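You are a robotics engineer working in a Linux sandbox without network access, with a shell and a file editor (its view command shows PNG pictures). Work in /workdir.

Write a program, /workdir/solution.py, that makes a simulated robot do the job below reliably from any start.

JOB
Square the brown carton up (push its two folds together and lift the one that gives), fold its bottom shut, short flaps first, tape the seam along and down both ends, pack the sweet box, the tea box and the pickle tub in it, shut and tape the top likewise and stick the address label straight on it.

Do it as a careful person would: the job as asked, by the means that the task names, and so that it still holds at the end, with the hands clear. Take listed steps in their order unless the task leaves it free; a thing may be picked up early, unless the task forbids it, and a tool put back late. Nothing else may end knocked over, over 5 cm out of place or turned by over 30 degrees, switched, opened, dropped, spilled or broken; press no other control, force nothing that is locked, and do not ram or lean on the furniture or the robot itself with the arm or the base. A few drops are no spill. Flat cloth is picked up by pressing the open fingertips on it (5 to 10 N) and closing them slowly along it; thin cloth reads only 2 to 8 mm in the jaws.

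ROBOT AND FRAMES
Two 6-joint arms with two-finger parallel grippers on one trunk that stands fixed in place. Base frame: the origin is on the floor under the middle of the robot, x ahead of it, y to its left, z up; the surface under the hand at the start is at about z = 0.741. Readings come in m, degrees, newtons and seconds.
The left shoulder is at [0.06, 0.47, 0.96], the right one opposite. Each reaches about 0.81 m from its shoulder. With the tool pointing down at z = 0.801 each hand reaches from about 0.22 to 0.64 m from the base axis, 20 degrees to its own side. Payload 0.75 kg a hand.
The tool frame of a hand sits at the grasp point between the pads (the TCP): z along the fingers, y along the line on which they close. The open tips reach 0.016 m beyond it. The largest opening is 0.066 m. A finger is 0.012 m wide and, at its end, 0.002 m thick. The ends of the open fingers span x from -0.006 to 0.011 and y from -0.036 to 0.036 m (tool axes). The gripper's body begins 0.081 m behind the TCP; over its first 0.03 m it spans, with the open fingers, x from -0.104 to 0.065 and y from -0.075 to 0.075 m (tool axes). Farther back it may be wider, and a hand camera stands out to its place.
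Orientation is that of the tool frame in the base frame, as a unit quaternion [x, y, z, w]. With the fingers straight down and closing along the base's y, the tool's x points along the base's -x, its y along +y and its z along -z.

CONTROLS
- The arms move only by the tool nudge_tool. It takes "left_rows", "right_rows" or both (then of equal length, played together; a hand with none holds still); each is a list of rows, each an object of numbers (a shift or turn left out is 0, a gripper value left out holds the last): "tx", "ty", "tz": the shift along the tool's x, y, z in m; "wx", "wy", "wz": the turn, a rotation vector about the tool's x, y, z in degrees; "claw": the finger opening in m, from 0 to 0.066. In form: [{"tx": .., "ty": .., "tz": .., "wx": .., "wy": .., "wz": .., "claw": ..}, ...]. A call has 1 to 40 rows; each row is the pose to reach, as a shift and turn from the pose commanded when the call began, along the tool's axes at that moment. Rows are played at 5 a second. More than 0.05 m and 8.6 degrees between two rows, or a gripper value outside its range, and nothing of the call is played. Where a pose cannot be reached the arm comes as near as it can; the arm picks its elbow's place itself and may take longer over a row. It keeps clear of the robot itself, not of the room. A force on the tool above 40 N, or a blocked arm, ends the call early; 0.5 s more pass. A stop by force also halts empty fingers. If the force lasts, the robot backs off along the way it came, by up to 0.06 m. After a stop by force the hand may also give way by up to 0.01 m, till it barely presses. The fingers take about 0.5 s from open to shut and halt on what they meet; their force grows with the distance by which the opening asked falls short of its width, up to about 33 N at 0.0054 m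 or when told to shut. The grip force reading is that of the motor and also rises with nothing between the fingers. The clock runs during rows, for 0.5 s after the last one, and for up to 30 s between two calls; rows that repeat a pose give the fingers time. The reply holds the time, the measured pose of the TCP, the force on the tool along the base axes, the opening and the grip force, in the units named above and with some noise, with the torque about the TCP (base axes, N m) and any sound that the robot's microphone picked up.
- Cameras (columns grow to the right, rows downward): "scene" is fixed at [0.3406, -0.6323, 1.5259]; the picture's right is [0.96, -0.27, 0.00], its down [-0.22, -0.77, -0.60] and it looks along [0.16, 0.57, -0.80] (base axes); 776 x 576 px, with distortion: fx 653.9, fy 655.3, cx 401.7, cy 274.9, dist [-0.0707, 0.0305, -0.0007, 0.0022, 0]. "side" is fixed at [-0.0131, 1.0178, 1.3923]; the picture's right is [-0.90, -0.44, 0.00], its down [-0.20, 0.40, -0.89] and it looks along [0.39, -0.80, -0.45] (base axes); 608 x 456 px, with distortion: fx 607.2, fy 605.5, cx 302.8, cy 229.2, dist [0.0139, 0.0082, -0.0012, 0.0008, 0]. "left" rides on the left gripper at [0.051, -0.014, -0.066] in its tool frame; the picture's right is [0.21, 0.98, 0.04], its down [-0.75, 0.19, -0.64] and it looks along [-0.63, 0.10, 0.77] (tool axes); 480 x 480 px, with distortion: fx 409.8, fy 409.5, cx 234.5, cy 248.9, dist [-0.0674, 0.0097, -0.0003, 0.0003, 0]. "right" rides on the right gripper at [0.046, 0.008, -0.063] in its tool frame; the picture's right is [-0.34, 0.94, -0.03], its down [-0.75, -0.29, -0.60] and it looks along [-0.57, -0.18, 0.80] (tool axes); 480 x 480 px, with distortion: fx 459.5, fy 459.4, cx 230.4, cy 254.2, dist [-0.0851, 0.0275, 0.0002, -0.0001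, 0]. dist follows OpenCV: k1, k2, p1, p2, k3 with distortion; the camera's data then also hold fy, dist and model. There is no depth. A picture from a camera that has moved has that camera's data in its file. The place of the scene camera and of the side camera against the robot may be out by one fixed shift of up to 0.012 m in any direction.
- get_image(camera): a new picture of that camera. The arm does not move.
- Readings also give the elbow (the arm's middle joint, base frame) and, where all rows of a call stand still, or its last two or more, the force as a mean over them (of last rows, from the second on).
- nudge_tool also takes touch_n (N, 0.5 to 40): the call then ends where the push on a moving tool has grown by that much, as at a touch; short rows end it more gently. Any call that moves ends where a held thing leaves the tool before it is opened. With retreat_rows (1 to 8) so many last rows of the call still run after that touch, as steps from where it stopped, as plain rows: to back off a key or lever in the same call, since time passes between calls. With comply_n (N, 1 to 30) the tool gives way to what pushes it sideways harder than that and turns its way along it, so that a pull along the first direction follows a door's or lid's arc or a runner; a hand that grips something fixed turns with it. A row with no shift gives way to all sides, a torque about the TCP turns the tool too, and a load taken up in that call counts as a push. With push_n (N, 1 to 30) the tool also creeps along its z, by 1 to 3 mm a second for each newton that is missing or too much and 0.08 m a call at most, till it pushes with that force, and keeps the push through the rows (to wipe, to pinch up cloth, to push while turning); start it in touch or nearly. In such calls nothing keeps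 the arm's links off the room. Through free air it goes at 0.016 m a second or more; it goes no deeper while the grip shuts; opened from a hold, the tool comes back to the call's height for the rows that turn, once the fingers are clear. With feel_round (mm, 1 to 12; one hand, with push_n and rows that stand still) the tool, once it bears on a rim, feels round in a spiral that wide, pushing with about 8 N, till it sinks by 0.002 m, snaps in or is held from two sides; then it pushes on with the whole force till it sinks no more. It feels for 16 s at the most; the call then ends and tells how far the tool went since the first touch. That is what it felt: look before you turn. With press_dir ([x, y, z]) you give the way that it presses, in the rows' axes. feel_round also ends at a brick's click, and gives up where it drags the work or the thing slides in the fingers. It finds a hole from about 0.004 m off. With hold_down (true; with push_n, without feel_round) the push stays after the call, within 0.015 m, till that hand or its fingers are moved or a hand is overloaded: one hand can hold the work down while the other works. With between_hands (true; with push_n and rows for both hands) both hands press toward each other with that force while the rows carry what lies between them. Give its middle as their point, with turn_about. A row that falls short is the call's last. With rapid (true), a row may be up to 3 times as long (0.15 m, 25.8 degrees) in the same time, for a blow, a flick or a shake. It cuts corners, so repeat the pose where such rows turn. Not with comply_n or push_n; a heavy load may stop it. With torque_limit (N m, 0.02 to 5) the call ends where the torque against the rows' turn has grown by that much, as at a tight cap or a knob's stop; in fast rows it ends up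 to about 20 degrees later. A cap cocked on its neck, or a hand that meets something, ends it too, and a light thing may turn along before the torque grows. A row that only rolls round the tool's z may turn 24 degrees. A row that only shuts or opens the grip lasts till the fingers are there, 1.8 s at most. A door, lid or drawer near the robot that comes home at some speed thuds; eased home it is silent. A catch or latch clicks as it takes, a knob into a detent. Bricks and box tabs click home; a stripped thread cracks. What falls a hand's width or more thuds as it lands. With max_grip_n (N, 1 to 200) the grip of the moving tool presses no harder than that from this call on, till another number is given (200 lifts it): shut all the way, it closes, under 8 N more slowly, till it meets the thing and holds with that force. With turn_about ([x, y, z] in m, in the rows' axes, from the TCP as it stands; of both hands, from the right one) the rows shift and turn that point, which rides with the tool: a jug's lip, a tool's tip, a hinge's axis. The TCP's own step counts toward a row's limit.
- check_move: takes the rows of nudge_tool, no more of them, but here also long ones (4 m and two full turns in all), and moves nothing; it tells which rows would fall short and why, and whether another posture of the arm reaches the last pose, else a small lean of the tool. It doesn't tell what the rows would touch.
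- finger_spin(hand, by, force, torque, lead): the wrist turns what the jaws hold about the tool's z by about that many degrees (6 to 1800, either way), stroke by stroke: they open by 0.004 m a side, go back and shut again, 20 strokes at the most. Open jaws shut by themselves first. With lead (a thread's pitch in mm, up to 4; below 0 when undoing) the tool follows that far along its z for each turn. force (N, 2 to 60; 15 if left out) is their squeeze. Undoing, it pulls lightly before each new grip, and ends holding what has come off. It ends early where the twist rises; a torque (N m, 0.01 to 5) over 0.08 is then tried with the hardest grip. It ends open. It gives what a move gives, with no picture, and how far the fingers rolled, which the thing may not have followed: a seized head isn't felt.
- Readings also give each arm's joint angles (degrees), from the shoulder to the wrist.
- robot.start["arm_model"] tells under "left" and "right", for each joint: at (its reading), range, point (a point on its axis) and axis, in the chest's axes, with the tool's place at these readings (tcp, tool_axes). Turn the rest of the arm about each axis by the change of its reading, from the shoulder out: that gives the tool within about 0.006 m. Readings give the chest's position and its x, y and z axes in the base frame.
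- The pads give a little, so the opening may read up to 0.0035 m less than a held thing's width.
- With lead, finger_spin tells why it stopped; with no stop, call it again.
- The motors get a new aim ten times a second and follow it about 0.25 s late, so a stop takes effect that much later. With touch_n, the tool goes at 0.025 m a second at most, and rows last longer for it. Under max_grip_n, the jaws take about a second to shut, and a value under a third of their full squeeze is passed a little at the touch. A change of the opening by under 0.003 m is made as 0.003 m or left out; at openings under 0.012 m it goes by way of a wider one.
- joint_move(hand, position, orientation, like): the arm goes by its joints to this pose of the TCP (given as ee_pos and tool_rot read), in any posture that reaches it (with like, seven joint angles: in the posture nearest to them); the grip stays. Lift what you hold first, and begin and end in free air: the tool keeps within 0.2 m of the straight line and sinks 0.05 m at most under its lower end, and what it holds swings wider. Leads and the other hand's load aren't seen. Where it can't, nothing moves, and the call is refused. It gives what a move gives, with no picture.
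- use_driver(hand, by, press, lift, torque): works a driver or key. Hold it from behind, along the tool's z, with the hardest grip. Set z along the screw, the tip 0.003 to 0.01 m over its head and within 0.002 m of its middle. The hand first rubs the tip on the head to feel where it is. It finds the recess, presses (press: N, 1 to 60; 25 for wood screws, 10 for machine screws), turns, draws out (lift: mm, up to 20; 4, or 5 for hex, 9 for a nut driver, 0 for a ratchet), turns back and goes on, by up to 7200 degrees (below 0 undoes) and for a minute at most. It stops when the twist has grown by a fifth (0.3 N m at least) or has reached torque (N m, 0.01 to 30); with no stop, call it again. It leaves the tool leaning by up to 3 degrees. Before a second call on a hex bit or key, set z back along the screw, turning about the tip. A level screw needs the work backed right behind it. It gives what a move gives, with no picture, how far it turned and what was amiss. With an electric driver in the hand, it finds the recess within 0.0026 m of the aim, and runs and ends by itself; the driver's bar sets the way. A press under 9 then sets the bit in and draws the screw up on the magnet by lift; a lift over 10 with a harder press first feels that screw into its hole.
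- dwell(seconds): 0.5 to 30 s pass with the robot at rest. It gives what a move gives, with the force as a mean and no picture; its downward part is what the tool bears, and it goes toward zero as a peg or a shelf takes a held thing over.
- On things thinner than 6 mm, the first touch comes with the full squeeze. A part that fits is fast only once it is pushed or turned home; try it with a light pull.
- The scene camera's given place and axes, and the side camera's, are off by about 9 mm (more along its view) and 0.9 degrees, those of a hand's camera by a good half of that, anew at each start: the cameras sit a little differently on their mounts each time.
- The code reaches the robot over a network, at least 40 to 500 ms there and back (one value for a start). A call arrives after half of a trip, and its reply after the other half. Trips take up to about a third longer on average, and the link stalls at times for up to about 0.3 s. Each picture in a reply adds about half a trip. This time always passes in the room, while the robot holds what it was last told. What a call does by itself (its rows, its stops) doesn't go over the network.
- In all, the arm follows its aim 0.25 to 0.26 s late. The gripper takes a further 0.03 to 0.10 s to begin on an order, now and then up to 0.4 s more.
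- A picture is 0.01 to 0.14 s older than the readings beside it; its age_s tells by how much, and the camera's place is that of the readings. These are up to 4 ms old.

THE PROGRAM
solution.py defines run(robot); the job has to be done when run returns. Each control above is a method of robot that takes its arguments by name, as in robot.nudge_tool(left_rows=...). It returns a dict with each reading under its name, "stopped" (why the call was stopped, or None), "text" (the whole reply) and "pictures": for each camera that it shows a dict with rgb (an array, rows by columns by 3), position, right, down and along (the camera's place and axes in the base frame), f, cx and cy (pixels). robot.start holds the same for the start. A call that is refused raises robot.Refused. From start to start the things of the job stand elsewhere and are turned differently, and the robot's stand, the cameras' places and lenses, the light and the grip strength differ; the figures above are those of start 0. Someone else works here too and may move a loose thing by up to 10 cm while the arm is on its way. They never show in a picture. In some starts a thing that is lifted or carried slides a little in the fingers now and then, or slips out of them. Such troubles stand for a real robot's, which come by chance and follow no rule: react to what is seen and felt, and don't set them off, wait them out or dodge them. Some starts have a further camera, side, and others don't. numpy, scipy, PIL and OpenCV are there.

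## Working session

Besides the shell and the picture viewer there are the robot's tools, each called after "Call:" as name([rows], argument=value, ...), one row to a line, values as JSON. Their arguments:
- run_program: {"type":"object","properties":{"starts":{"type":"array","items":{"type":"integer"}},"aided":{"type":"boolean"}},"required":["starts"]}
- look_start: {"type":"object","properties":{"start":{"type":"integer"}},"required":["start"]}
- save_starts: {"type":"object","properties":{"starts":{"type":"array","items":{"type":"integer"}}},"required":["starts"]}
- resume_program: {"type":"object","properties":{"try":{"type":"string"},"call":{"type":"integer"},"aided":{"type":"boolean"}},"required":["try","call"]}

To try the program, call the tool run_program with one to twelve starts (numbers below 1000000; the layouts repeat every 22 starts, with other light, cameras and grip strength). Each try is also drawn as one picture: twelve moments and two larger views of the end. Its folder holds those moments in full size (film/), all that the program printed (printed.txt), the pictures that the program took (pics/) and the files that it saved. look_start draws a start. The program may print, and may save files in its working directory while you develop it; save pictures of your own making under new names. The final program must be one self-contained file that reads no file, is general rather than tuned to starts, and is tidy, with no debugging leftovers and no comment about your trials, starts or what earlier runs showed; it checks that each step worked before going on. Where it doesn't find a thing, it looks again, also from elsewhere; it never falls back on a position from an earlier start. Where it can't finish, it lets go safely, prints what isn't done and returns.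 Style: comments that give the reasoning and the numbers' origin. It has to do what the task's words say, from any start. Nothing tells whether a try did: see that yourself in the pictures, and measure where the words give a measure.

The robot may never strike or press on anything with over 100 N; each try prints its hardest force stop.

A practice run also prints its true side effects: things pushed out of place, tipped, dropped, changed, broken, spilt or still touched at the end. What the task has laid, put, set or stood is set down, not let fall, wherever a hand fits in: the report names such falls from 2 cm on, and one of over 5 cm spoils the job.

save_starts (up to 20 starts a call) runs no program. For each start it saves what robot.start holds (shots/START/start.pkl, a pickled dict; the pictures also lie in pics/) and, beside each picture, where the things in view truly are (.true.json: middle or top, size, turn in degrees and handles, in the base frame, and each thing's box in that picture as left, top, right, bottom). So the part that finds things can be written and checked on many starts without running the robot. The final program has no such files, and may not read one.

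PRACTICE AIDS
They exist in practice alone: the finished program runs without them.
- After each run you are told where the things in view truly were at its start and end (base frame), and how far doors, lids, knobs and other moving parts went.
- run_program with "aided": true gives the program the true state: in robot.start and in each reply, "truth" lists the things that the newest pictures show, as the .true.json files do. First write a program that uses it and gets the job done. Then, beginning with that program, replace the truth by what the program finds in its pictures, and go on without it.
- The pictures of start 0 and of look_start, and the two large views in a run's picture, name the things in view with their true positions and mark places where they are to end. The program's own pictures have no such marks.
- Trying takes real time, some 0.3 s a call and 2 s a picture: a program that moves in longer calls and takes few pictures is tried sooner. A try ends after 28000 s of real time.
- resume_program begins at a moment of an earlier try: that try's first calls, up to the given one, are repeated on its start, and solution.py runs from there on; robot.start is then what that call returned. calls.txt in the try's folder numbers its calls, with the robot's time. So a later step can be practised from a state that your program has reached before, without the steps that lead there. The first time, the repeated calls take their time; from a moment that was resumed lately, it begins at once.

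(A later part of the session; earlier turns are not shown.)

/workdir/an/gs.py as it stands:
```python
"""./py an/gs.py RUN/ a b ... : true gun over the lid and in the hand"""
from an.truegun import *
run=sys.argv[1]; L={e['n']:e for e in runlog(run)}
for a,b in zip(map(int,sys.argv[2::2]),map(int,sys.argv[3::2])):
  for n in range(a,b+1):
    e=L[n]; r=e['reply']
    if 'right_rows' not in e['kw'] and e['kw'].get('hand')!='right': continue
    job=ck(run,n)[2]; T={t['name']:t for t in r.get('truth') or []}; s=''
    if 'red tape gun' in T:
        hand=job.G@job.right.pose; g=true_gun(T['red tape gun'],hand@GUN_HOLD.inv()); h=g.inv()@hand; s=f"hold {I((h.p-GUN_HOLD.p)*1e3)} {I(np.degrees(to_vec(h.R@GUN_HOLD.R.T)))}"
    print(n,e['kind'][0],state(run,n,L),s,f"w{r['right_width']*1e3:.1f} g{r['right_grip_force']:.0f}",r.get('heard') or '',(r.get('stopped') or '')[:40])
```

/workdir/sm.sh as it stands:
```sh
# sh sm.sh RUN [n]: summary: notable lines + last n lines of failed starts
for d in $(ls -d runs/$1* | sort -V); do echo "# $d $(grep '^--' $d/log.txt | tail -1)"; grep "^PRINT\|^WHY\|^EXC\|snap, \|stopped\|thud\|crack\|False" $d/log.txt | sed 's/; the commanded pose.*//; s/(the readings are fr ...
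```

Call:
run_program(starts=[74,68,64,47,48,49,57,59,65,55,53,52], aided=true)

```text
start 74: the program ran to its end; ended at 1083 s after 639 calls; force stops 0; side effects: parcel label is still touched; picture: runs/080_start74/film.png
truly, at the start (base frame, m): brown carton middle [0.351, -0.248, 0.743], turned -106.0 degrees; sweet box middle [0.34, 0.116, 0.759], turned 96.0 degrees; brown carton inside top [0.308, -0.235, 0.82], turned -106.0 degrees; tea box middle [0.413, 0.008, 0.761], turned 146.0 degrees; pickle tub middle [0.288, -0.042, 0.764], turned -104.0 degrees; address label middle [0.539, -0.07, 0.817], turned -96.0 degrees; leaflet middle [0.577, -0.415, 0.874], turned -99.0 degrees; brown carton back top flap middle [0.395, -0.416, 0.752], turned to 0.0 degrees (shut 90.0, open 0.0); brown carton front top flap middle [0.436, -0.272, 0.743], turned to 0.0 degrees (shut 90.0, open 0.0); brown carton left top flap middle [0.441, -0.242, 0.75], turned to 0.0 degrees (shut 90.0, open 0.0); brown carton back wall middle [0.31, -0.392, 0.752], turned to 178.0 degrees (shut 90.0, open 0.0); brown carton right top flap middle [0.383, -0.444, 0.746], turned to -0.0 degrees (shut 90.0, open 0.0); brown carton left wall middle [0.359, -0.219, 0.75], turned to 2.0 degrees (shut 90.0, open 0.0); brown carton right wall middle [0.301, -0.421, 0.746], turned to 2.0 degrees (shut 90.0, open 0.0); brown carton back bottom flap middle [0.224, -0.367, 0.752], turned to 0.0 degrees (shut 90.0, open 0.0); brown carton front bottom flap middle [0.266, -0.223, 0.743], turned to 0.0 degrees (shut 90.0, open 0.0)
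truly, at the end (base frame, m): brown carton middle [0.379, -0.117, 0.794], turned -151.0 degrees; sweet box middle [0.406, -0.033, 0.766], turned 119.0 degrees; brown carton inside top [0.342, -0.049, 0.749], turned -151.0 degrees; tea box middle [0.285, 0.115, 0.78], turned 87.0 degrees; pickle tub middle [0.362, 0.087, 0.764], turned -70.0 degrees; address label middle [0.174, 0.006, 0.84], turned -100.0 degrees; brown carton front top flap middle [0.392, -0.142, 0.87], turned to -47.4 degrees (shut 90.0, open 0.0); leaflet middle [0.579, -0.415, 0.874], turned -99.0 degrees
truly, parts that move: brown carton back top flap turns from 90 (shut) to 0 (open) degrees: 0 at the start, -13 to 3 on the way, -7.8 at the end; brown carton front top flap turns from 90 (shut) to 0 (open) degrees: 0 at the start, -47.8 to 3.3 on the way, -47.4 at the end; brown carton left top flap turns from 90 (shut) to 0 (open) degrees: 0 at the start, 0 to 0 on the way, -0 at the end; brown carton back wall turns from 90 (shut) to 0 (open) degrees: 178 at the start, 45 to 178 on the way, 92.2 at the end; brown carton right top flap turns from 90 (shut) to 0 (open) degrees: -0 at the start, -0.3 to -0 on the way, -0.2 at the end; brown carton left wall turns from 90 (shut) to 0 (open) degrees: 2 at the start, 2 to 135 on the way, 87.8 at the end; brown carton right wall turns from 90 (shut) to 0 (open) degrees: 2 at the start, 2 to 135 on the way, 87.8 at the end; brown carton back bottom flap turns from 90 (shut) to 0 (open) degrees: 0 at the start, -0.2 to 90.4 on the way, 89.8 at the end

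start 68: the program ran to its end; ended at 951 s after 571 calls; force stops 0; side effects: none; picture: runs/080_start68/film.png
truly, at the start (base frame, m): brown carton middle [0.401, -0.193, 0.748], turned -75.0 degrees; sweet box middle [0.331, -0.009, 0.765], turned 146.0 degrees; brown carton inside top [0.358, -0.204, 0.824], turned -75.0 degrees; tea box middle [0.418, 0.049, 0.767], turned -93.0 degrees; pickle tub middle [0.377, 0.201, 0.766], turned 176.0 degrees; address label middle [0.532, 0.028, 0.821], turned -98.0 degrees; brown carton left wall middle [0.394, -0.164, 0.754], turned to 2.0 degrees (shut 90.0, open 0.0); brown carton front bottom flap middle [0.315, -0.215, 0.748], turned to 0.0 degrees (shut 90.0, open 0.0); brown carton left bottom flap middle [0.311, -0.185, 0.754], turned to 0.0 degrees (shut 90.0, open 0.0); brown carton back wall middle [0.439, -0.338, 0.757], turned to 178.0 degrees (shut 90.0, open 0.0); brown carton back bottom flap middle [0.353, -0.36, 0.757], turned to 0.0 degrees (shut 90.0, open 0.0); brown carton left top flap middle [0.476, -0.142, 0.754], turned to 0.0 degrees (shut 90.0, open 0.0); brown carton front top flap middle [0.487, -0.17, 0.748], turned to 0.0 degrees (shut 90.0, open 0.0); brown carton right wall middle [0.447, -0.367, 0.75], turned to 2.0 degrees (shut 90.0, open 0.0); brown carton back top flap middle [0.525, -0.315, 0.757], turned to 0.0 degrees (shut 90.0, open 0.0); brown carton right bottom flap middle [0.365, -0.388, 0.75], turned to -0.0 degrees (shut 90.0, open 0.0)
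truly, at the end (base frame, m): brown carton middle [0.351, -0.226, 0.798], turned 156.0 degrees; sweet box middle [0.436, -0.201, 0.772], turned 72.0 degrees; brown carton inside top [0.382, -0.155, 0.754], turned 156.0 degrees; tea box middle [0.302, -0.15, 0.774], turned -111.0 degrees; pickle tub middle [0.363, -0.195, 0.77], turned -98.0 degrees; address label middle [0.4, -0.123, 0.851], turned -113.0 degrees; brown carton front top flap middle [0.366, -0.191, 0.849], turned to 90.2 degrees (shut 90.0, open 0.0); roti cloth middle [0.431, 0.421, 0.765], its own corners [[0.432, 0.465, 0.747], [0.464, 0.404, 0.747], [0.376, 0.346, 0.749], [0.386, 0.463, 0.777]], 17% lying open; brown carton left top flap middle [0.442, -0.183, 0.845], turned to 90.0 degrees (shut 90.0, open 0.0); brown carton right top flap middle [0.318, -0.126, 0.845], turned to 90.0 degrees (shut 90.0, open 0.0)
truly, parts that move: brown carton left wall turns from 90 (shut) to 0 (open) degrees: 2 at the start, 2 to 135 on the way, 88.2 at the end; brown carton front bottom flap turns from 90 (shut) to 0 (open) degrees: 0 at the start, -1.1 to 90.4 on the way, 90 at the end; brown carton left bottom flap turns from 90 (shut) to 0 (open) degrees: 0 at the start, -0.5 to 116.1 on the way, 89.7 at the end; brown carton back wall turns from 90 (shut) to 0 (open) degrees: 178 at the start, 45 to 178 on the way, 91.8 at the end; brown carton back bottom flap turns from 90 (shut) to 0 (open) degrees: 0 at the start, -20.5 to 90.9 on the way, 90 at the end; brown carton left top flap turns from 90 (shut) to 0 (open) degrees: 0 at the start, -1.4 to 104.1 on the way, 90 at the end; brown carton front top flap turns from 90 (shut) to 0 (open) degrees: 0 at the start, -86.3 to 90.4 on the way, 90.2 at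 the end; brown carton right wall turns from 90 (shut) to 0 (open) degrees: 2 at the start, 2 to 135 on the way, 88.2 at the end

start 64: the program ran to its end; ended at 631 s after 385 calls; force stops 0; side effects: none; picture: runs/080_start64/film.png
truly, at the start (base frame, m): brown carton middle [0.361, -0.283, 0.733], turned -121.0 degrees; sweet box middle [0.32, -0.027, 0.748], turned 55.0 degrees; brown carton inside top [0.323, -0.26, 0.809], turned -121.0 degrees; tea box middle [0.398, -0.07, 0.75], turned -12.0 degrees; pickle tub middle [0.434, 0.127, 0.751], turned -97.0 degrees; address label middle [0.55, -0.024, 0.806], turned -84.0 degrees; brown carton back wall middle [0.283, -0.411, 0.742], turned to 178.0 degrees (shut 90.0, open 0.0); brown carton back top flap middle [0.359, -0.457, 0.742], turned to 0.0 degrees (shut 90.0, open 0.0); brown carton left wall middle [0.376, -0.257, 0.739], turned to 2.0 degrees (shut 90.0, open 0.0); brown carton right wall middle [0.268, -0.437, 0.735], turned to 2.0 degrees (shut 90.0, open 0.0); brown carton front top flap middle [0.437, -0.329, 0.733], turned to 0.0 degrees (shut 90.0, open 0.0); brown carton back bottom flap middle [0.207, -0.365, 0.742], turned to 0.0 degrees (shut 90.0, open 0.0); brown carton left top flap middle [0.449, -0.301, 0.739], turned to 0.0 degrees (shut 90.0, open 0.0); brown carton right top flap middle [0.34, -0.481, 0.735], turned to -0.0 degrees (shut 90.0, open 0.0); brown carton front bottom flap middle [0.285, -0.237, 0.733], turned to 0.0 degrees (shut 90.0, open 0.0); brown carton left bottom flap middle [0.304, -0.213, 0.739], turned to 0.0 degrees (shut 90.0, open 0.0)
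truly, at the end (base frame, m): brown carton middle [0.317, -0.172, 0.857], turned -35.0 degrees; sweet box middle [0.55, 0.143, 0.748], turned 145.0 degrees; brown carton inside top [0.361, -0.11, 0.902], turned -35.0 degrees; tea box middle [0.342, 0.363, 0.75], turned -164.0 degrees; pickle tub middle [0.69, 0.346, 0.751], turned 1.0 degrees; address label middle [0.55, -0.024, 0.806], turned -84.0 degrees; brown carton front bottom flap middle [0.339, -0.141, 0.908], turned to 90.3 degrees (shut 90.0, open 0.0); brown carton right bottom flap middle [0.419, -0.15, 0.904], turned to 90.0 degrees (shut 90.0, open 0.0); brown carton right wall middle [0.45, -0.172, 0.857], turned to 88.6 degrees (shut 90.0, open 0.0)
truly, parts that move: brown carton back wall turns from 90 (shut) to 0 (open) degrees: 178 at the start, 45 to 178 on the way, 91.4 at the end; brown carton back top flap turns from 90 (shut) to 0 (open) degrees: 0 at the start, -2.5 to 4.3 on the way, -0.5 at the end; brown carton left wall turns from 90 (shut) to 0 (open) degrees: 2 at the start, 2 to 135 on the way, 88.6 at the end; brown carton right wall turns from 90 (shut) to 0 (open) degrees: 2 at the start, 2 to 135 on the way, 88.6 at the end; brown carton front top flap turns from 90 (shut) to 0 (open) degrees: 0 at the start, -0.2 to 4.9 on the way, 3.9 at the end; brown carton back bottom flap turns from 90 (shut) to 0 (open) degrees: 0 at the start, -32.4 to 90.5 on the way, 90.3 at the end; brown carton left top flap turns from 90 (shut) to 0 (open) degrees: 0 at the start, -1.7 to 0.2 on the way, -1.3 at the end; brown carton right top flap turns from 90 (shut) to 0 (open) degrees: -0 at the start, -0.9 to 2 on the way, -0.9 at the end

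start 47: the program ran to its end; ended at 1328 s after 848 calls; force stops 0; side effects: parcel gun on the floor; picture: runs/080_start47/film.png
truly, at the start (base frame, m): brown carton middle [0.405, -0.103, 0.749], turned -92.0 degrees; sweet box middle [0.532, 0.273, 0.765], turned 119.0 degrees; brown carton inside top [0.36, -0.101, 0.825], turned -92.0 degrees; tea box middle [0.41, 0.282, 0.767], turned 162.0 degrees; pickle tub middle [0.332, 0.08, 0.769], turned -4.0 degrees; address label middle [0.646, 0.107, 0.822], turned -111.0 degrees; brown carton left bottom flap middle [0.321, -0.069, 0.755], turned to 0.0 degrees (shut 90.0, open 0.0); brown carton front bottom flap middle [0.316, -0.099, 0.749], turned to 0.0 degrees (shut 90.0, open 0.0); brown carton back bottom flap middle [0.31, -0.249, 0.758], turned to 0.0 degrees (shut 90.0, open 0.0); brown carton left wall middle [0.406, -0.072, 0.755], turned to 2.0 degrees (shut 90.0, open 0.0); brown carton back wall middle [0.399, -0.252, 0.758], turned to 178.0 degrees (shut 90.0, open 0.0); brown carton right bottom flap middle [0.313, -0.279, 0.751], turned to -0.0 degrees (shut 90.0, open 0.0); brown carton right wall middle [0.397, -0.283, 0.751], turned to 2.0 degrees (shut 90.0, open 0.0); brown carton left top flap middle [0.491, -0.076, 0.755], turned to 0.0 degrees (shut 90.0, open 0.0); brown carton front top flap middle [0.493, -0.106, 0.749], turned to 0.0 degrees (shut 90.0, open 0.0); brown carton back top flap middle [0.487, -0.256, 0.758], turned to 0.0 degrees (shut 90.0, open 0.0)
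truly, at the end (base frame, m): brown carton middle [0.368, 0.041, 0.799], turned 136.0 degrees; sweet box middle [0.464, 0.037, 0.772], turned 46.0 degrees; brown carton inside top [0.421, 0.097, 0.755], turned 136.0 degrees; tea box middle [0.364, 0.148, 0.774], turned 42.0 degrees; pickle tub middle [0.408, 0.086, 0.772], turned -62.0 degrees; address label middle [0.646, 0.107, 0.822], turned -111.0 degrees; brown carton right top flap middle [0.371, 0.146, 0.846], turned to 90.0 degrees (shut 90.0, open 0.0)
truly, parts that move: brown carton left bottom flap turns from 90 (shut) to 0 (open) degrees: 0 at the start, -0.4 to 116.5 on the way, 89.7 at the end; brown carton front bottom flap turns from 90 (shut) to 0 (open) degrees: 0 at the start, -0.7 to 90.4 on the way, 90 at the end; brown carton back bottom flap turns from 90 (shut) to 0 (open) degrees: 0 at the start, -24.5 to 90.9 on the way, 90 at the end; brown carton left wall turns from 90 (shut) to 0 (open) degrees: 2 at the start, 2 to 135 on the way, 88.5 at the end; brown carton back wall turns from 90 (shut) to 0 (open) degrees: 178 at the start, 45 to 178 on the way, 91.5 at the end; brown carton right bottom flap turns from 90 (shut) to 0 (open) degrees: -0 at the start, -0 to 102.5 on the way, 89.7 at the end; brown carton right wall turns from 90 (shut) to 0 (open) degrees: 2 at the start, 2 to 135 on the way, 88.5 at the end; brown carton left top flap turns from 90 (shut) to 0 (open) degrees: 0 at the start, -1.5 to 106.5 on the way, 90 at the end

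start 48: the program ran to its end; ended at 1147 s after 652 calls; force stops 0; side effects: none; picture: runs/080_start48/film.png
truly, at the start (base frame, m): brown carton middle [0.538, -0.137, 0.746], turned -122.0 degrees; sweet box middle [0.375, 0.117, 0.762], turned -48.0 degrees; brown carton inside top [0.5, -0.113, 0.823], turned -122.0 degrees; tea box middle [0.613, 0.035, 0.764], turned 155.0 degrees; pickle tub middle [0.493, 0.08, 0.766], turned 138.0 degrees; address label middle [0.533, 0.231, 0.82], turned -112.0 degrees; brown carton back bottom flap middle [0.383, -0.217, 0.755], turned to 0.0 degrees (shut 90.0, open 0.0); brown carton right bottom flap middle [0.37, -0.245, 0.749], turned to -0.0 degrees (shut 90.0, open 0.0); brown carton back wall middle [0.458, -0.264, 0.755], turned to 178.0 degrees (shut 90.0, open 0.0); brown carton right wall middle [0.442, -0.29, 0.749], turned to 2.0 degrees (shut 90.0, open 0.0); brown carton front bottom flap middle [0.462, -0.09, 0.746], turned to 0.0 degrees (shut 90.0, open 0.0); brown carton left bottom flap middle [0.482, -0.066, 0.753], turned to 0.0 degrees (shut 90.0, open 0.0); brown carton back top flap middle [0.534, -0.311, 0.755], turned to 0.0 degrees (shut 90.0, open 0.0); brown carton right top flap middle [0.514, -0.335, 0.749], turned to -0.0 degrees (shut 90.0, open 0.0); brown carton left wall middle [0.554, -0.111, 0.753], turned to 2.0 degrees (shut 90.0, open 0.0); label feeder middle [0.557, 0.221, 0.782], turned -112.0 degrees
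truly, at the end (base frame, m): brown carton middle [0.415, -0.112, 0.797], turned 148.0 degrees; sweet box middle [0.504, -0.092, 0.769], turned -116.0 degrees; brown carton inside top [0.456, -0.046, 0.752], turned 148.0 degrees; tea box middle [0.384, -0.033, 0.771], turned -122.0 degrees; pickle tub middle [0.436, -0.077, 0.769], turned -111.0 degrees; address label middle [0.475, -0.016, 0.849], turned -121.0 degrees
truly, parts that move: brown carton back bottom flap turns from 90 (shut) to 0 (open) degrees: 0 at the start, -23.6 to 90.8 on the way, 90 at the end; brown carton right bottom flap turns from 90 (shut) to 0 (open) degrees: -0 at the start, -0 to 102.8 on the way, 89.7 at the end; brown carton back wall turns from 90 (shut) to 0 (open) degrees: 178 at the start, 45 to 178 on the way, 91.2 at the end; brown carton right wall turns from 90 (shut) to 0 (open) degrees: 2 at the start, 2 to 135 on the way, 88.8 at the end; brown carton front bottom flap turns from 90 (shut) to 0 (open) degrees: 0 at the start, -0.7 to 90.4 on the way, 90 at the end; brown carton left bottom flap turns from 90 (shut) to 0 (open) degrees: 0 at the start, -1.4 to 116.7 on the way, 89.7 at the end; brown carton back top flap turns from 90 (shut) to 0 (open) degrees: 0 at the start, -89 to 90.5 on the way, 90.3 at the end; brown carton right top flap turns from 90 (shut) to 0 (open) degrees: -0 at the start, -1.1 to 115.8 on the way, 90 at the end

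start 49: the program ran to its end; ended at 918 s after 553 calls; force stops 0; side effects: none; picture: runs/080_start49/film.png
truly, at the start (base frame, m): brown carton middle [0.46, -0.073, 0.741], turned -63.0 degrees; sweet box middle [0.355, 0.15, 0.758], turned 68.0 degrees; brown carton inside top [0.42, -0.093, 0.818], turned -63.0 degrees; tea box middle [0.459, 0.303, 0.76], turned 101.0 degrees; pickle tub middle [0.37, 0.286, 0.76], turned 48.0 degrees; address label middle [0.635, 0.13, 0.815], turned -61.0 degrees; brown carton left bottom flap middle [0.371, -0.085, 0.748], turned to 0.0 degrees (shut 90.0, open 0.0); brown carton front bottom flap middle [0.381, -0.113, 0.741], turned to 0.0 degrees (shut 90.0, open 0.0); brown carton left wall middle [0.446, -0.046, 0.748], turned to 2.0 degrees (shut 90.0, open 0.0); brown carton back bottom flap middle [0.449, -0.247, 0.75], turned to 0.0 degrees (shut 90.0, open 0.0); brown carton right bottom flap middle [0.467, -0.272, 0.744], turned to -0.0 degrees (shut 90.0, open 0.0); brown carton back wall middle [0.528, -0.206, 0.75], turned to 178.0 degrees (shut 90.0, open 0.0); brown carton left top flap middle [0.522, -0.007, 0.748], turned to 0.0 degrees (shut 90.0, open 0.0); brown carton front top flap middle [0.539, -0.032, 0.741], turned to 0.0 degrees (shut 90.0, open 0.0); brown carton right wall middle [0.542, -0.233, 0.744], turned to 2.0 degrees (shut 90.0, open 0.0); brown carton back top flap middle [0.607, -0.166, 0.75], turned to 0.0 degrees (shut 90.0, open 0.0)
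truly, at the end (base frame, m): brown carton middle [0.398, -0.107, 0.792], turned 156.0 degrees; sweet box middle [0.481, -0.081, 0.765], turned 66.0 degrees; brown carton inside top [0.429, -0.037, 0.747], turned 156.0 degrees; tea box middle [0.351, -0.02, 0.768], turned 66.0 degrees; pickle tub middle [0.412, -0.067, 0.763], turned 107.0 degrees; address label middle [0.447, -0.006, 0.844], turned -112.0 degrees
truly, parts that move: brown carton left bottom flap turns from 90 (shut) to 0 (open) degrees: 0 at the start, 0 to 116.7 on the way, 89.7 at the end; brown carton front bottom flap turns from 90 (shut) to 0 (open) degrees: 0 at the start, -1.1 to 90.4 on the way, 90 at the end; brown carton left wall turns from 90 (shut) to 0 (open) degrees: 2 at the start, 2 to 135 on the way, 89.1 at the end; brown carton back bottom flap turns from 90 (shut) to 0 (open) degrees: 0 at the start, -21.4 to 91 on the way, 90 at the end; brown carton right bottom flap turns from 90 (shut) to 0 (open) degrees: -0 at the start, -0 to 103.6 on the way, 89.7 at the end; brown carton back wall turns from 90 (shut) to 0 (open) degrees: 178 at the start, 45 to 178 on the way, 90.9 at the end; brown carton left top flap turns from 90 (shut) to 0 (open) degrees: 0 at the start, -1.5 to 103.4 on the way, 90 at the end; brown carton front top flap turns from 90 (shut) to 0 (open) degrees: 0 at the start, -90.1 to 90.4 on the way, 90.2 at the end

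start 57: the program ran to its end; ended at 1178 s after 683 calls; force stops 0; side effects: none; picture: runs/080_start57/film.png
truly, at the start (base frame, m): brown carton middle [0.505, -0.108, 0.742], turned -94.0 degrees; sweet box middle [0.43, 0.238, 0.759], turned 173.0 degrees; brown carton inside top [0.461, -0.105, 0.819], turned -94.0 degrees; tea box middle [0.557, 0.237, 0.761], turned 132.0 degrees; pickle tub middle [0.412, 0.088, 0.762], turned -8.0 degrees; address label middle [0.638, 0.138, 0.816], turned -94.0 degrees; brown carton front bottom flap middle [0.416, -0.102, 0.742], turned to 0.0 degrees (shut 90.0, open 0.0); brown carton left bottom flap middle [0.423, -0.072, 0.749], turned to 0.0 degrees (shut 90.0, open 0.0); brown carton back bottom flap middle [0.406, -0.251, 0.751], turned to 0.0 degrees (shut 90.0, open 0.0); brown carton right bottom flap middle [0.407, -0.282, 0.745], turned to -0.0 degrees (shut 90.0, open 0.0); brown carton left wall middle [0.507, -0.078, 0.749], turned to 2.0 degrees (shut 90.0, open 0.0); brown carton back wall middle [0.494, -0.258, 0.751], turned to 178.0 degrees (shut 90.0, open 0.0); brown carton right wall middle [0.492, -0.288, 0.745], turned to 2.0 degrees (shut 90.0, open 0.0); brown carton left top flap middle [0.592, -0.084, 0.749], turned to 0.0 degrees (shut 90.0, open 0.0); brown carton front top flap middle [0.594, -0.115, 0.742], turned to 0.0 degrees (shut 90.0, open 0.0); brown carton back top flap middle [0.583, -0.264, 0.751], turned to 0.0 degrees (shut 90.0, open 0.0)
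truly, at the end (base frame, m): brown carton middle [0.42, -0.129, 0.793], turned 155.0 degrees; sweet box middle [0.51, -0.107, 0.766], turned -111.0 degrees; brown carton inside top [0.452, -0.059, 0.748], turned 155.0 degrees; tea box middle [0.372, -0.055, 0.768], turned 69.0 degrees; pickle tub middle [0.439, -0.092, 0.765], turned 23.0 degrees; address label middle [0.468, -0.03, 0.845], turned -115.0 degrees
truly, parts that move: brown carton front bottom flap turns from 90 (shut) to 0 (open) degrees: 0 at the start, -0.8 to 90.4 on the way, 90 at the end; brown carton left bottom flap turns from 90 (shut) to 0 (open) degrees: 0 at the start, -0.4 to 116.8 on the way, 89.7 at the end; brown carton back bottom flap turns from 90 (shut) to 0 (open) degrees: 0 at the start, -22.4 to 90.8 on the way, 90 at the end; brown carton right bottom flap turns from 90 (shut) to 0 (open) degrees: -0 at the start, -0 to 102.8 on the way, 89.7 at the end; brown carton left wall turns from 90 (shut) to 0 (open) degrees: 2 at the start, 2 to 135 on the way, 88 at the end; brown carton back wall turns from 90 (shut) to 0 (open) degrees: 178 at the start, 45 to 178 on the way, 92 at the end; brown carton right wall turns from 90 (shut) to 0 (open) degrees: 2 at the start, 2 to 135 on the way, 88 at the end; brown carton left top flap turns from 90 (shut) to 0 (open) degrees: 0 at the start, -1.5 to 102.2 on the way, 90 at the end

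start 59: the program ran to its end; ended at 1213 s after 751 calls; force stops 1, the hardest at 40 N; side effects: none; picture: runs/080_start59/film.png
truly, at the start (base frame, m): brown carton middle [0.351, -0.146, 0.735], turned -84.0 degrees; sweet box middle [0.375, 0.042, 0.752], turned -143.0 degrees; brown carton inside top [0.307, -0.15, 0.811], turned -84.0 degrees; tea box middle [0.327, 0.159, 0.754], turned -35.0 degrees; pickle tub middle [0.533, 0.236, 0.754], turned 150.0 degrees; address label middle [0.486, 0.125, 0.808], turned -105.0 degrees; label feeder middle [0.511, 0.119, 0.77], turned -105.0 degrees; brown carton left wall middle [0.348, -0.116, 0.741], turned to 2.0 degrees (shut 90.0, open 0.0); brown carton left bottom flap middle [0.264, -0.124, 0.741], turned to 0.0 degrees (shut 90.0, open 0.0); brown carton front bottom flap middle [0.263, -0.155, 0.735], turned to 0.0 degrees (shut 90.0, open 0.0); brown carton left top flap middle [0.433, -0.107, 0.741], turned to 0.0 degrees (shut 90.0, open 0.0); brown carton front top flap middle [0.44, -0.136, 0.735], turned to 0.0 degrees (shut 90.0, open 0.0); brown carton back wall middle [0.367, -0.295, 0.744], turned to 178.0 degrees (shut 90.0, open 0.0); brown carton back bottom flap middle [0.278, -0.304, 0.744], turned to 0.0 degrees (shut 90.0, open 0.0); brown carton back top flap middle [0.455, -0.286, 0.744], turned to 0.0 degrees (shut 90.0, open 0.0); brown carton right bottom flap middle [0.285, -0.333, 0.737], turned to -0.0 degrees (shut 90.0, open 0.0)
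truly, at the end (base frame, m): brown carton middle [0.366, -0.123, 0.785], turned 157.0 degrees; sweet box middle [0.455, -0.093, 0.759], turned 67.0 degrees; brown carton inside top [0.396, -0.052, 0.741], turned 157.0 degrees; tea box middle [0.323, -0.036, 0.761], turned 69.0 degrees; pickle tub middle [0.386, -0.074, 0.757], turned 156.0 degrees; address label middle [0.411, -0.023, 0.838], turned -112.0 degrees; red tape gun middle [0.43, -0.487, 0.762], turned -11.0 degrees
truly, parts that move: brown carton left wall turns from 90 (shut) to 0 (open) degrees: 2 at the start, 2 to 135 on the way, 88.6 at the end; brown carton left bottom flap turns from 90 (shut) to 0 (open) degrees: 0 at the start, -0.8 to 116.6 on the way, 89.7 at the end; brown carton front bottom flap turns from 90 (shut) to 0 (open) degrees: 0 at the start, -1.3 to 90.4 on the way, 90 at the end; brown carton left top flap turns from 90 (shut) to 0 (open) degrees: 0 at the start, -1.4 to 104.8 on the way, 90 at the end; brown carton front top flap turns from 90 (shut) to 0 (open) degrees: 0 at the start, -85.9 to 90.3 on the way, 90.2 at the end; brown carton back wall turns from 90 (shut) to 0 (open) degrees: 178 at the start, 45 to 178 on the way, 91.4 at the end; brown carton back bottom flap turns from 90 (shut) to 0 (open) degrees: 0 at the start, -22.4 to 90.9 on the way, 90 at the end; brown carton back top flap turns from 90 (shut) to 0 (open) degrees: 0 at the start, -88.4 to 90.4 on the way, 90.3 at the end

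start 65: the program ran to its end; ended at 1157 s after 704 calls; force stops 0; side effects: none; picture: runs/080_start65/film.png
truly, at the start (base frame, m): brown carton middle [0.412, -0.101, 0.74], turned -104.0 degrees; sweet box middle [0.361, 0.136, 0.755], turned 71.0 degrees; brown carton inside top [0.368, -0.09, 0.817], turned -104.0 degrees; tea box middle [0.436, 0.068, 0.757], turned -66.0 degrees; pickle tub middle [0.507, 0.195, 0.759], turned 113.0 degrees; address label middle [0.586, 0.118, 0.813], turned -104.0 degrees; brown carton front bottom flap middle [0.326, -0.079, 0.74], turned to 0.0 degrees (shut 90.0, open 0.0); brown carton left bottom flap middle [0.337, -0.05, 0.747], turned to 0.0 degrees (shut 90.0, open 0.0); brown carton back bottom flap middle [0.288, -0.224, 0.749], turned to 0.0 degrees (shut 90.0, open 0.0); brown carton left wall middle [0.419, -0.071, 0.747], turned to 2.0 degrees (shut 90.0, open 0.0); brown carton back wall middle [0.374, -0.246, 0.749], turned to 178.0 degrees (shut 90.0, open 0.0); brown carton right bottom flap middle [0.284, -0.254, 0.743], turned to -0.0 degrees (shut 90.0, open 0.0); brown carton left top flap middle [0.501, -0.093, 0.747], turned to 0.0 degrees (shut 90.0, open 0.0); brown carton front top flap middle [0.498, -0.123, 0.74], turned to 0.0 degrees (shut 90.0, open 0.0); brown carton back top flap middle [0.46, -0.268, 0.749], turned to 0.0 degrees (shut 90.0, open 0.0); label feeder middle [0.612, 0.111, 0.776], turned -104.0 degrees
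truly, at the end (base frame, m): brown carton middle [0.372, -0.111, 0.791], turned 154.0 degrees; sweet box middle [0.459, -0.088, 0.762], turned 64.0 degrees; brown carton inside top [0.405, -0.042, 0.746], turned 154.0 degrees; tea box middle [0.33, -0.042, 0.764], turned -115.0 degrees; pickle tub middle [0.389, -0.079, 0.762], turned 54.0 degrees; address label middle [0.419, -0.015, 0.845], turned -115.0 degrees; red tape gun middle [0.353, -0.469, 0.767], turned 13.0 degrees
truly, parts that move: brown carton front bottom flap turns from 90 (shut) to 0 (open) degrees: 0 at the start, -0.7 to 90.4 on the way, 90 at the end; brown carton left bottom flap turns from 90 (shut) to 0 (open) degrees: 0 at the start, -0.1 to 115.8 on the way, 89.7 at the end; brown carton back bottom flap turns from 90 (shut) to 0 (open) degrees: 0 at the start, -24.4 to 91 on the way, 90 at the end; brown carton left wall turns from 90 (shut) to 0 (open) degrees: 2 at the start, 2 to 135 on the way, 88.4 at the end; brown carton back wall turns from 90 (shut) to 0 (open) degrees: 178 at the start, 45 to 178 on the way, 91.6 at the end; brown carton right bottom flap turns from 90 (shut) to 0 (open) degrees: -0 at the start, -0 to 103.8 on the way, 89.7 at the end; brown carton left top flap turns from 90 (shut) to 0 (open) degrees: 0 at the start, -1.5 to 104.5 on the way, 89.6 at the end; brown carton front top flap turns from 90 (shut) to 0 (open) degrees: 0 at the start, -88.5 to 90.4 on the way, 88.2 at the end

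start 55: the program ran to its end; ended at 1086 s after 679 calls; force stops 0; side effects: none; picture: runs/080_start55/film.png
truly, at the start (base frame, m): brown carton middle [0.301, -0.249, 0.745], turned -80.0 degrees; sweet box middle [0.328, 0.031, 0.76], turned -95.0 degrees; brown carton inside top [0.258, -0.256, 0.821], turned -80.0 degrees; tea box middle [0.39, -0.083, 0.762], turned -127.0 degrees; pickle tub middle [0.402, 0.139, 0.764], turned 158.0 degrees; address label middle [0.588, -0.056, 0.818], turned -94.0 degrees; brown carton back top flap middle [0.414, -0.381, 0.754], turned to 0.0 degrees (shut 90.0, open 0.0); brown carton back wall middle [0.327, -0.396, 0.754], turned to 178.0 degrees (shut 90.0, open 0.0); red tape gun middle [0.311, -0.605, 0.772], turned -43.0 degrees; brown carton back bottom flap middle [0.239, -0.411, 0.754], turned to 0.0 degrees (shut 90.0, open 0.0); leaflet middle [0.679, -0.404, 0.876], turned -109.0 degrees; brown carton front top flap middle [0.389, -0.234, 0.745], turned to 0.0 degrees (shut 90.0, open 0.0); brown carton left wall middle [0.296, -0.219, 0.751], turned to 2.0 degrees (shut 90.0, open 0.0); brown carton left top flap middle [0.38, -0.205, 0.751], turned to 0.0 degrees (shut 90.0, open 0.0); brown carton front bottom flap middle [0.214, -0.263, 0.745], turned to 0.0 degrees (shut 90.0, open 0.0); brown carton left bottom flap middle [0.213, -0.233, 0.751], turned to 0.0 degrees (shut 90.0, open 0.0)
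truly, at the end (base frame, m): brown carton middle [0.356, -0.222, 0.795], turned 155.0 degrees; sweet box middle [0.438, -0.196, 0.767], turned -112.0 degrees; tea box middle [0.311, -0.15, 0.769], turned -115.0 degrees; pickle tub middle [0.374, -0.178, 0.768], turned -149.0 degrees; address label middle [0.405, -0.119, 0.849], turned -112.0 degrees; brown carton front top flap middle [0.372, -0.187, 0.847], turned to 88.0 degrees (shut 90.0, open 0.0); red tape gun middle [0.329, -0.589, 0.772], turned -41.0 degrees; brown carton left top flap middle [0.447, -0.181, 0.842], turned to 89.6 degrees (shut 90.0, open 0.0)
truly, parts that move: brown carton back top flap turns from 90 (shut) to 0 (open) degrees: 0 at the start, -88.3 to 90.7 on the way, 88.2 at the end; brown carton back wall turns from 90 (shut) to 0 (open) degrees: 178 at the start, 45 to 178 on the way, 92.5 at the end; brown carton back bottom flap turns from 90 (shut) to 0 (open) degrees: 0 at the start, -12.9 to 90.5 on the way, 90 at the end; brown carton front top flap turns from 90 (shut) to 0 (open) degrees: 0 at the start, -85.4 to 90.4 on the way, 88 at the end; brown carton left wall turns from 90 (shut) to 0 (open) degrees: 2 at the start, 2 to 135 on the way, 87.5 at the end; brown carton left top flap turns from 90 (shut) to 0 (open) degrees: 0 at the start, -1.4 to 95.8 on the way, 89.6 at the end; brown carton front bottom flap turns from 90 (shut) to 0 (open) degrees: 0 at the start, -1.2 to 90.4 on the way, 90 at the end; brown carton left bottom flap turns from 90 (shut) to 0 (open) degrees: 0 at the start, 0 to 115.1 on the way, 89.7 at the end

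start 53: the program ran to its end; ended at 958 s after 581 calls; force stops 0; side effects: none; picture: runs/080_start53/film.png
truly, at the start (base frame, m): brown carton middle [0.508, -0.109, 0.735], turned -87.0 degrees; sweet box middle [0.395, 0.14, 0.751], turned 94.0 degrees; brown carton inside top [0.464, -0.111, 0.811], turned -87.0 degrees; tea box middle [0.48, 0.126, 0.753], turned 64.0 degrees; pickle tub middle [0.46, 0.28, 0.755], turned -17.0 degrees; address label middle [0.644, 0.199, 0.808], turned -82.0 degrees; brown carton left bottom flap middle [0.422, -0.084, 0.741], turned to 0.0 degrees (shut 90.0, open 0.0); brown carton front bottom flap middle [0.42, -0.114, 0.735], turned to 0.0 degrees (shut 90.0, open 0.0); brown carton left wall middle [0.507, -0.079, 0.741], turned to 2.0 degrees (shut 90.0, open 0.0); brown carton back bottom flap middle [0.428, -0.264, 0.744], turned to 0.0 degrees (shut 90.0, open 0.0); brown carton right bottom flap middle [0.433, -0.293, 0.737], turned to -0.0 degrees (shut 90.0, open 0.0); brown carton back wall middle [0.517, -0.259, 0.744], turned to 178.0 degrees (shut 90.0, open 0.0); brown carton left top flap middle [0.592, -0.074, 0.741], turned to 0.0 degrees (shut 90.0, open 0.0); brown carton right wall middle [0.518, -0.289, 0.737], turned to 2.0 degrees (shut 90.0, open 0.0); brown carton front top flap middle [0.597, -0.104, 0.735], turned to 0.0 degrees (shut 90.0, open 0.0); brown carton back top flap middle [0.605, -0.254, 0.744], turned to 0.0 degrees (shut 90.0, open 0.0)
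truly, at the end (base frame, m): brown carton middle [0.427, -0.113, 0.785], turned 145.0 degrees; sweet box middle [0.516, -0.099, 0.758], turned 57.0 degrees; brown carton inside top [0.471, -0.05, 0.741], turned 145.0 degrees; tea box middle [0.397, -0.033, 0.76], turned 57.0 degrees; pickle tub middle [0.45, -0.077, 0.758], turned 173.0 degrees; address label middle [0.491, -0.021, 0.838], turned -124.0 degrees
truly, parts that move: brown carton left bottom flap turns from 90 (shut) to 0 (open) degrees: 0 at the start, -1.5 to 117.4 on the way, 89.7 at the end; brown carton front bottom flap turns from 90 (shut) to 0 (open) degrees: 0 at the start, -0.8 to 90.4 on the way, 90 at the end; brown carton left wall turns from 90 (shut) to 0 (open) degrees: 2 at the start, 2 to 135 on the way, 87.5 at the end; brown carton back bottom flap turns from 90 (shut) to 0 (open) degrees: 0 at the start, -21.3 to 90.6 on the way, 90 at the end; brown carton right bottom flap turns from 90 (shut) to 0 (open) degrees: -0 at the start, -0 to 103.6 on the way, 89.7 at the end; brown carton back wall turns from 90 (shut) to 0 (open) degrees: 178 at the start, 45 to 178 on the way, 92.5 at the end; brown carton left top flap turns from 90 (shut) to 0 (open) degrees: 0 at the start, -1.4 to 106.4 on the way, 90 at the end; brown carton right wall turns from 90 (shut) to 0 (open) degrees: 2 at the start, 2 to 135 on the way, 87.5 at the end

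start 52: the program ran to its end; ended at 948 s after 579 calls; force stops 0; side effects: none; picture: runs/080_start52/film.png
truly, at the start (base frame, m): brown carton middle [0.351, -0.248, 0.743], turned -106.0 degrees; sweet box middle [0.34, 0.116, 0.759], turned 96.0 degrees; brown carton inside top [0.308, -0.235, 0.82], turned -106.0 degrees; tea box middle [0.413, 0.008, 0.761], turned 146.0 degrees; pickle tub middle [0.288, -0.042, 0.764], turned -104.0 degrees; address label middle [0.539, -0.07, 0.817], turned -96.0 degrees; brown carton back wall middle [0.31, -0.392, 0.752], turned to 178.0 degrees (shut 90.0, open 0.0); brown carton left bottom flap middle [0.278, -0.195, 0.75], turned to 0.0 degrees (shut 90.0, open 0.0); brown carton left wall middle [0.359, -0.219, 0.75], turned to 2.0 degrees (shut 90.0, open 0.0); brown carton back top flap middle [0.395, -0.416, 0.752], turned to 0.0 degrees (shut 90.0, open 0.0); brown carton back bottom flap middle [0.224, -0.367, 0.752], turned to 0.0 degrees (shut 90.0, open 0.0); brown carton right wall middle [0.301, -0.421, 0.746], turned to 2.0 degrees (shut 90.0, open 0.0); brown carton front top flap middle [0.436, -0.272, 0.743], turned to 0.0 degrees (shut 90.0, open 0.0); brown carton front bottom flap middle [0.266, -0.223, 0.743], turned to 0.0 degrees (shut 90.0, open 0.0); brown carton left top flap middle [0.441, -0.242, 0.75], turned to 0.0 degrees (shut 90.0, open 0.0); brown carton right top flap middle [0.383, -0.444, 0.746], turned to -0.0 degrees (shut 90.0, open 0.0)
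truly, at the end (base frame, m): brown carton middle [0.354, 0.044, 0.794], turned 170.0 degrees; sweet box middle [0.589, 0.136, 0.759], turned 148.0 degrees; brown carton inside top [0.367, 0.119, 0.749], turned 170.0 degrees; tea box middle [0.344, 0.366, 0.761], turned 17.0 degrees; pickle tub middle [0.391, 0.511, 0.764], turned -90.0 degrees; address label middle [0.269, 0.269, 0.83], turned -139.0 degrees; brown carton back top flap middle [0.38, 0.204, 0.882], turned to -13.0 degrees (shut 90.0, open 0.0); brown carton right top flap middle [0.26, 0.139, 0.879], turned to -0.9 degrees (shut 90.0, open 0.0); leaflet middle [0.579, -0.415, 0.874], turned -99.0 degrees
truly, parts that move: brown carton back wall turns from 90 (shut) to 0 (open) degrees: 178 at the start, 45 to 178 on the way, 91 at the end; brown carton left bottom flap turns from 90 (shut) to 0 (open) degrees: 0 at the start, -0.2 to 115.8 on the way, 89.9 at the end; brown carton left wall turns from 90 (shut) to 0 (open) degrees: 2 at the start, 2 to 135 on the way, 89 at the end; brown carton back top flap turns from 90 (shut) to 0 (open) degrees: 0 at the start, -13 to 1.6 on the way, -13 at the end; brown carton back bottom flap turns from 90 (shut) to 0 (open) degrees: 0 at the start, -2.7 to 90.6 on the way, 90.2 at the end; brown carton right wall turns from 90 (shut) to 0 (open) degrees: 2 at the start, 2 to 135 on the way, 89 at the end; brown carton front top flap turns from 90 (shut) to 0 (open) degrees: 0 at the start, -47 to 2.4 on the way, -46.9 at the end; brown carton front bottom flap turns from 90 (shut) to 0 (open) degrees: 0 at the start, -0.7 to 90.4 on the way, 90.2 at the end
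```

```bash
cd /workdir; sh sm.sh 080 230 | grep -v "snap, rip\|^share" | head -60
```

```text
# runs/080_start47 -- taping the top
TEXT 92 ['stopped in row 6 (left hand): the held thing left the tool
PRINT 92 the pickle tub slipped out of the hand; trying again | take ['body.move(arm, [over, above])']
TEXT 399 ['stopped in row 6 (left hand): the held thing left the tool
PRINT 399 the tea box slipped out of the hand; trying again | put_in>take ['body.move(arm, [over, above])']
TEXT 568 ['heard: thud', 'stopped (right hand): the held thing left the tool
PRINT 568 the tape gun slipped out of the hand; trying again | lay_strip>put_back ['self.body.begin(Move(arm.hand, arm.width, [(0, [over, low])], touches=']
TEXT 569 ['heard: thud']
PRINT 622 Trouble with taping the top: the tape gun is nowhere to be seen | tape>persist>regain ['self.bench.seek(thing, arm)']
PRINT 692 Trouble with taping the top: the tape gun is nowhere to be seen | tape>persist>lay_strip>take_gun>approach ['bench.seek(thing, arm)']
PRINT 770 Trouble with taping the top: the tape gun is nowhere to be seen | tape>persist>lay_strip>take_gun>approach ['bench.seek(thing, arm)']
PRINT 841 Trouble with taping the top: the tape gun is nowhere to be seen | tape>persist>lay_strip>take_gun>approach ['bench.seek(thing, arm)']
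EXC gave up
# runs/080_start48 -- tidying up
# runs/080_start49 -- tidying up
# runs/080_start52 -- packing the sweet box
PRINT 150 Trouble with opening the carton: a move was stopped: left hand out of reach, approached as far as the arm can | open_carton>drag ['body.move_both({arm: [way[1], arm.pressing(way[1], -10 * UP)] for arm,']
PRINT 294 Trouble with opening the carton: the carton does not give | open_carton ["raise Failed('the carton does not give')"]
WHY the left arm finds no room for its move
WHY left opt0 f0 gap -0.000 to carton at 0/4 p=[557,156,844]
PRINT 548 Trouble with packing the sweet box: the left arm finds no room for its move | pack>persist>put_in>take>approach ['way, = body.begin(move())']
WHY the left arm finds no room for its move
WHY left opt0 f0 gap -0.001 to carton at 1/4 p=[577,144,826]
PRINT 557 Trouble with packing the sweet box: the left arm finds no room for its move | pack>persist>put_in>take>approach ['way, = body.begin(move())']
WHY the left arm finds no room for its move
WHY left opt0 f0 gap -0.000 to carton at 1/4 p=[577,144,826]
PRINT 566 Trouble with packing the sweet box: the left arm finds no room for its move | pack>persist>put_in>take>approach ['way, = body.begin(move())']
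WHY the left arm finds no room for its move
WHY left opt0 f0 gap -0.001 to carton at 1/4 p=[577,144,826]
PRINT 575 Trouble with packing the sweet box: the left arm finds no room for its move | pack>persist>put_in>take>approach ['way, = body.begin(move())']
EXC gave up
# runs/080_start53 -- tidying up
# runs/080_start55 -- tidying up
TEXT 533 ['stopped in row 6 (right hand): the held thing left the tool
PRINT 533 the tape gun slipped out of the hand; trying again | lay_strip>take_gun ['body.move(right, over, step=.015)']
# runs/080_start57 -- tidying up
TEXT 73 ['stopped in row 6 (left hand): the held thing left the tool
PRINT 73 the sweet box slipped out of the hand; trying again | take ['body.move(arm, [over, above])']
TEXT 458 ['stopped in row 6 (left hand): the held thing left the tool
PRINT 458 the tea box slipped out of the hand; trying again | put_in>take ['body.move(arm, [over, above])']
# runs/080_start59 -- tidying up
TEXT 312 ['heard: thud', 'stopped (right hand): the held thing left the tool
PRINT 312 the tape gun slipped out of the hand; trying again | lay_strip>put_back ['self.body.begin(Move(arm.hand, arm.width, [(0, [over, low])], touches=']
TEXT 596 ['stopped in row 2 (right hand): the force on the tool passed its limit at 40 N 
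PRINT 596 Trouble with shutting the top: a move was stopped: stopped in row 2 (right hand): the force on the tool passed its limit at 40 N  | shut>shut_long ['body.move(right, right.pressing(way[-1], -14 * UP))']
# runs/080_start64 -- turning the carton over
WHY the right arm finds no room for its move
WHY right opt3 f0 gap -0.002 to trunk at 0/38 p=[291,-203,848]
PRINT 327 Trouble with turning the carton over: the right arm finds no room for its move | turn_over ['plans = {arm: body.begin(turning(bench.carton, goal, arm.hand)) for ar']
WHY the right arm finds no room for its move
WHY right opt3 f0 gap -0.001 to trunk at 0/38 p=[290,-204,849]
PRINT 343 Trouble with turning the carton over: the right arm finds no room for its move | turn_over ['plans = {arm: body.begin(turning(bench.carton, goal, arm.hand)) for ar']
WHY the right arm finds no room for its move
WHY right opt3 f0 gap -0.001 to trunk at 0/38 p=[291,-204,849]
PRINT 359 Trouble with turning the carton over: the right arm finds no room for its move | turn_over ['plans = {arm: body.begin(turning(bench.carton, goal, arm.hand)) for ar']
WHY the right arm finds no room for its move
WHY right opt3 f0 gap -0.001 to trunk at 0/38 p=[290,-204,849]
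PRINT 375 Trouble with turning the carton over: the right arm finds no room for its move | turn_over ['plans = {arm: body.begin(turning(bench.carton, goal, arm.hand)) for ar']
EXC gave up
# runs/080_start65 -- tidying up
```

```bash
cd /workdir; sh sm.sh 080_start74 230 | grep -v "snap, rip\|^share" | head -20; ./py an/calls.py 080_start47/ 563 569 gun | cut -c1-150; ./py an/gs.py 080_start47/ 560 568 | cut -c1-120; ./py an/calls.py 080_start59/ 307 313 gun | cut -c1-150;  ./py an/gs.py 080_start59/ 304 312 | cut -c1-120; for p in 080_start47:568 080_start59:312 077_start86:640 076_start33:474; do r=${p%:*}; n=${p#*:}; echo $r $(sed -n "$((n-5)),${n}p" runs/$r/calls.txt | cut -d' ' -f1,2 | tr '\n' ';'); done
```

```text
# runs/080_start74 -- setting it in place
PRINT 178 Trouble with opening the carton: a move was stopped: left hand out of reach, approached as far as the arm can | open_carton>drag ['body.move_both({arm: [way[1], arm.pressing(way[1], -10 * UP)] for arm,']
WHY the left arm finds no room for its move
WHY left opt0 f1 gap -0.000 to carton at 3/4 p=[556,162,775]
PRINT 467 Trouble with packing the sweet box: the left arm finds no room for its move | pack>persist>put_in>take>approach ['way, = body.begin(move())']
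PRINT 561 Trouble with setting it in place: the carton is not in the jaws | set_in_place>grip_card ["raise Failed('the carton is not in the jaws')"]
PRINT 589 Trouble with setting it in place: the carton is not to be seen as it should be | look_again ['bench.watch(arms, .03, corners=(90, 90) if carton.upper == TOP else (1']
PRINT 612 Trouble with setting it in place: the carton is not to be seen as it should be | look_again ['bench.watch(arms, .03, corners=(90, 90) if carton.upper == TOP else (1']
PRINT 635 Trouble with setting it in place: the carton is not to be seen as it should be | look_again ['bench.watch(arms, .03, corners=(90, 90) if carton.upper == TOP else (1']
EXC gave up
563 j l0 [303,450,1140] F[3,-2,3] w48 C[371,-112,799] y155 t90 w? [90,?,90,90] gun[204,52,956] y-23 t91  
564 j r0 [315,-32,1338] F[0,-1,-9] w22 C[371,-112,799] y155 t90 w? [?,?,?,?] gun[332,-57,1316] y-8 t120  
565 j r0 [486,-256,1237] F[6,5,-1] w22 C[371,-112,799] y155 t90 w? [?,?,?,?] gun[478,-249,1199] y73 t107  
566 j r0 [496,-483,1241] F[6,-1,-1] w22 C[371,-112,799] y155 t90 w? [?,?,?,?] gun[501,-452,1218] y46 t94  
567 j r0 [445,-612,1216] F[5,-2,-1] w22 C[371,-112,799] y155 t90 w? [?,?,?,?] gun[464,-581,1204] y23 t81  
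568 j r0 [346,-713,1170] F[-1,0,-3] w0 C[371,-112,799] y155 t90 w? [?,?,?,?] thud stopped (right hand): the held thing left the tool; the commanded po
569 n r2 [347,-714,1170] F[0,-1,2] w0 C[371,-112,799] y155 t90 w? [?,?,?,?] thud 
560 n [-127,3,-49] s60 t-0 y-1 hold [-9,1,0] [0,1,6] w23.0 g33 snap 
561 n [-183,4,-37] s56 t-1 y1 hold [-9,2,0] [0,-1,6] w23.0 g33  
564 j [5,11,344] s45 t-30 y-15 hold [-8,4,-1] [0,1,0] w22.0 g33  
565 j [115,-33,277] s98 t-17 y-58 hold [-10,2,-1] [0,2,0] w22.0 g33  
566 j [306,-191,392] s28 t-4 y-71 hold [-9,0,-3] [0,2,0] w22.0 g33  
567 j [380,-367,412] s-5 t9 y-48 hold [-8,-1,-2] [0,2,0] w22.0 g33  
568 j ?  w0.0 g26 thud stopped (right hand): the held thing lef
307 n l10 [447,27,969] F[1,0,-3] w48 C[365,-133,859] y-26 t90 w89 [90,90,90,90] gun[206,41,1017] y-27 t90  
308 j l0 [305,451,1144] F[3,-2,3] w48 C[365,-133,859] y-26 t90 w89 [90,90,90,90] gun[206,41,1017] y-27 t90  
309 j r0 [308,-105,1322] F[0,5,0] w22 C[365,-133,859] y-26 t90 w? [90,?,90,90] gun[322,-122,1309] y6 t122  
310 j r0 [386,-329,939] F[6,2,-4] w22 C[365,-133,859] y-26 t90 w89 [90,90,90,90] gun[358,-322,932] y120 t44  
311 j r0 [386,-717,959] F[2,0,1] w22 C[365,-133,859] y-26 t90 w? [?,?,?,?] gun[401,-709,988] y-27 t35  
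312 j r0 [405,-520,810] F[0,0,-1] w0 C[365,-133,859] y-26 t90 w? [?,90,90,?] gun[419,-531,762] y0 t0 thud stopped (right hand): the held thing left th
313 n r2 [404,-518,810] F[1,2,0] w0 C[365,-133,859] y-26 t90 w? [?,90,90,?] gun[419,-531,762] y0 t0  
304 n [-120,10,-60] s22 t0 y-1 hold [3,2,1] [-1,0,3] w22.3 g33 rip 
305 n [-119,12,-59] s50 t0 y-2 hold [2,3,1] [0,0,6] w22.5 g33 snap 
306 n [-181,10,-36] s55 t0 y-1 hold [2,3,0] [0,0,6] w22.5 g33  
309 j [7,-13,280] s47 t-32 y-2 hold [5,3,1] [0,0,6] w22.5 g33  
310 j [-10,-142,-32] s142 t46 y-42 hold [0,0,0] [1,-3,5] w22.3 g33  
311 j [413,-628,136] s-30 t55 y-29 hold [-1,-3,-1] [1,-2,5] w22.3 g34  
312 j [370,-393,-147] s-0 t90 y-0 hold [-12,-164,203] [9,-37,-17] w0.0 g25 thud stopped (right hand): the held thing lef
080_start47 563 1018.5;564 1020.0;565 1023.0;566 1025.0;567 1026.5;568 1028.4;
080_start59 307 518.0;308 520.3;309 521.8;310 524.7;311 527.4;312 529.1;
077_start86 635 1061.1;636 1063.6;637 1065.9;638 1067.4;639 1069.4;640 1071.2;
076_start33 469 773.2;470 775.8;471 777.9;472 779.6;473 781.7;474 783.8;
```

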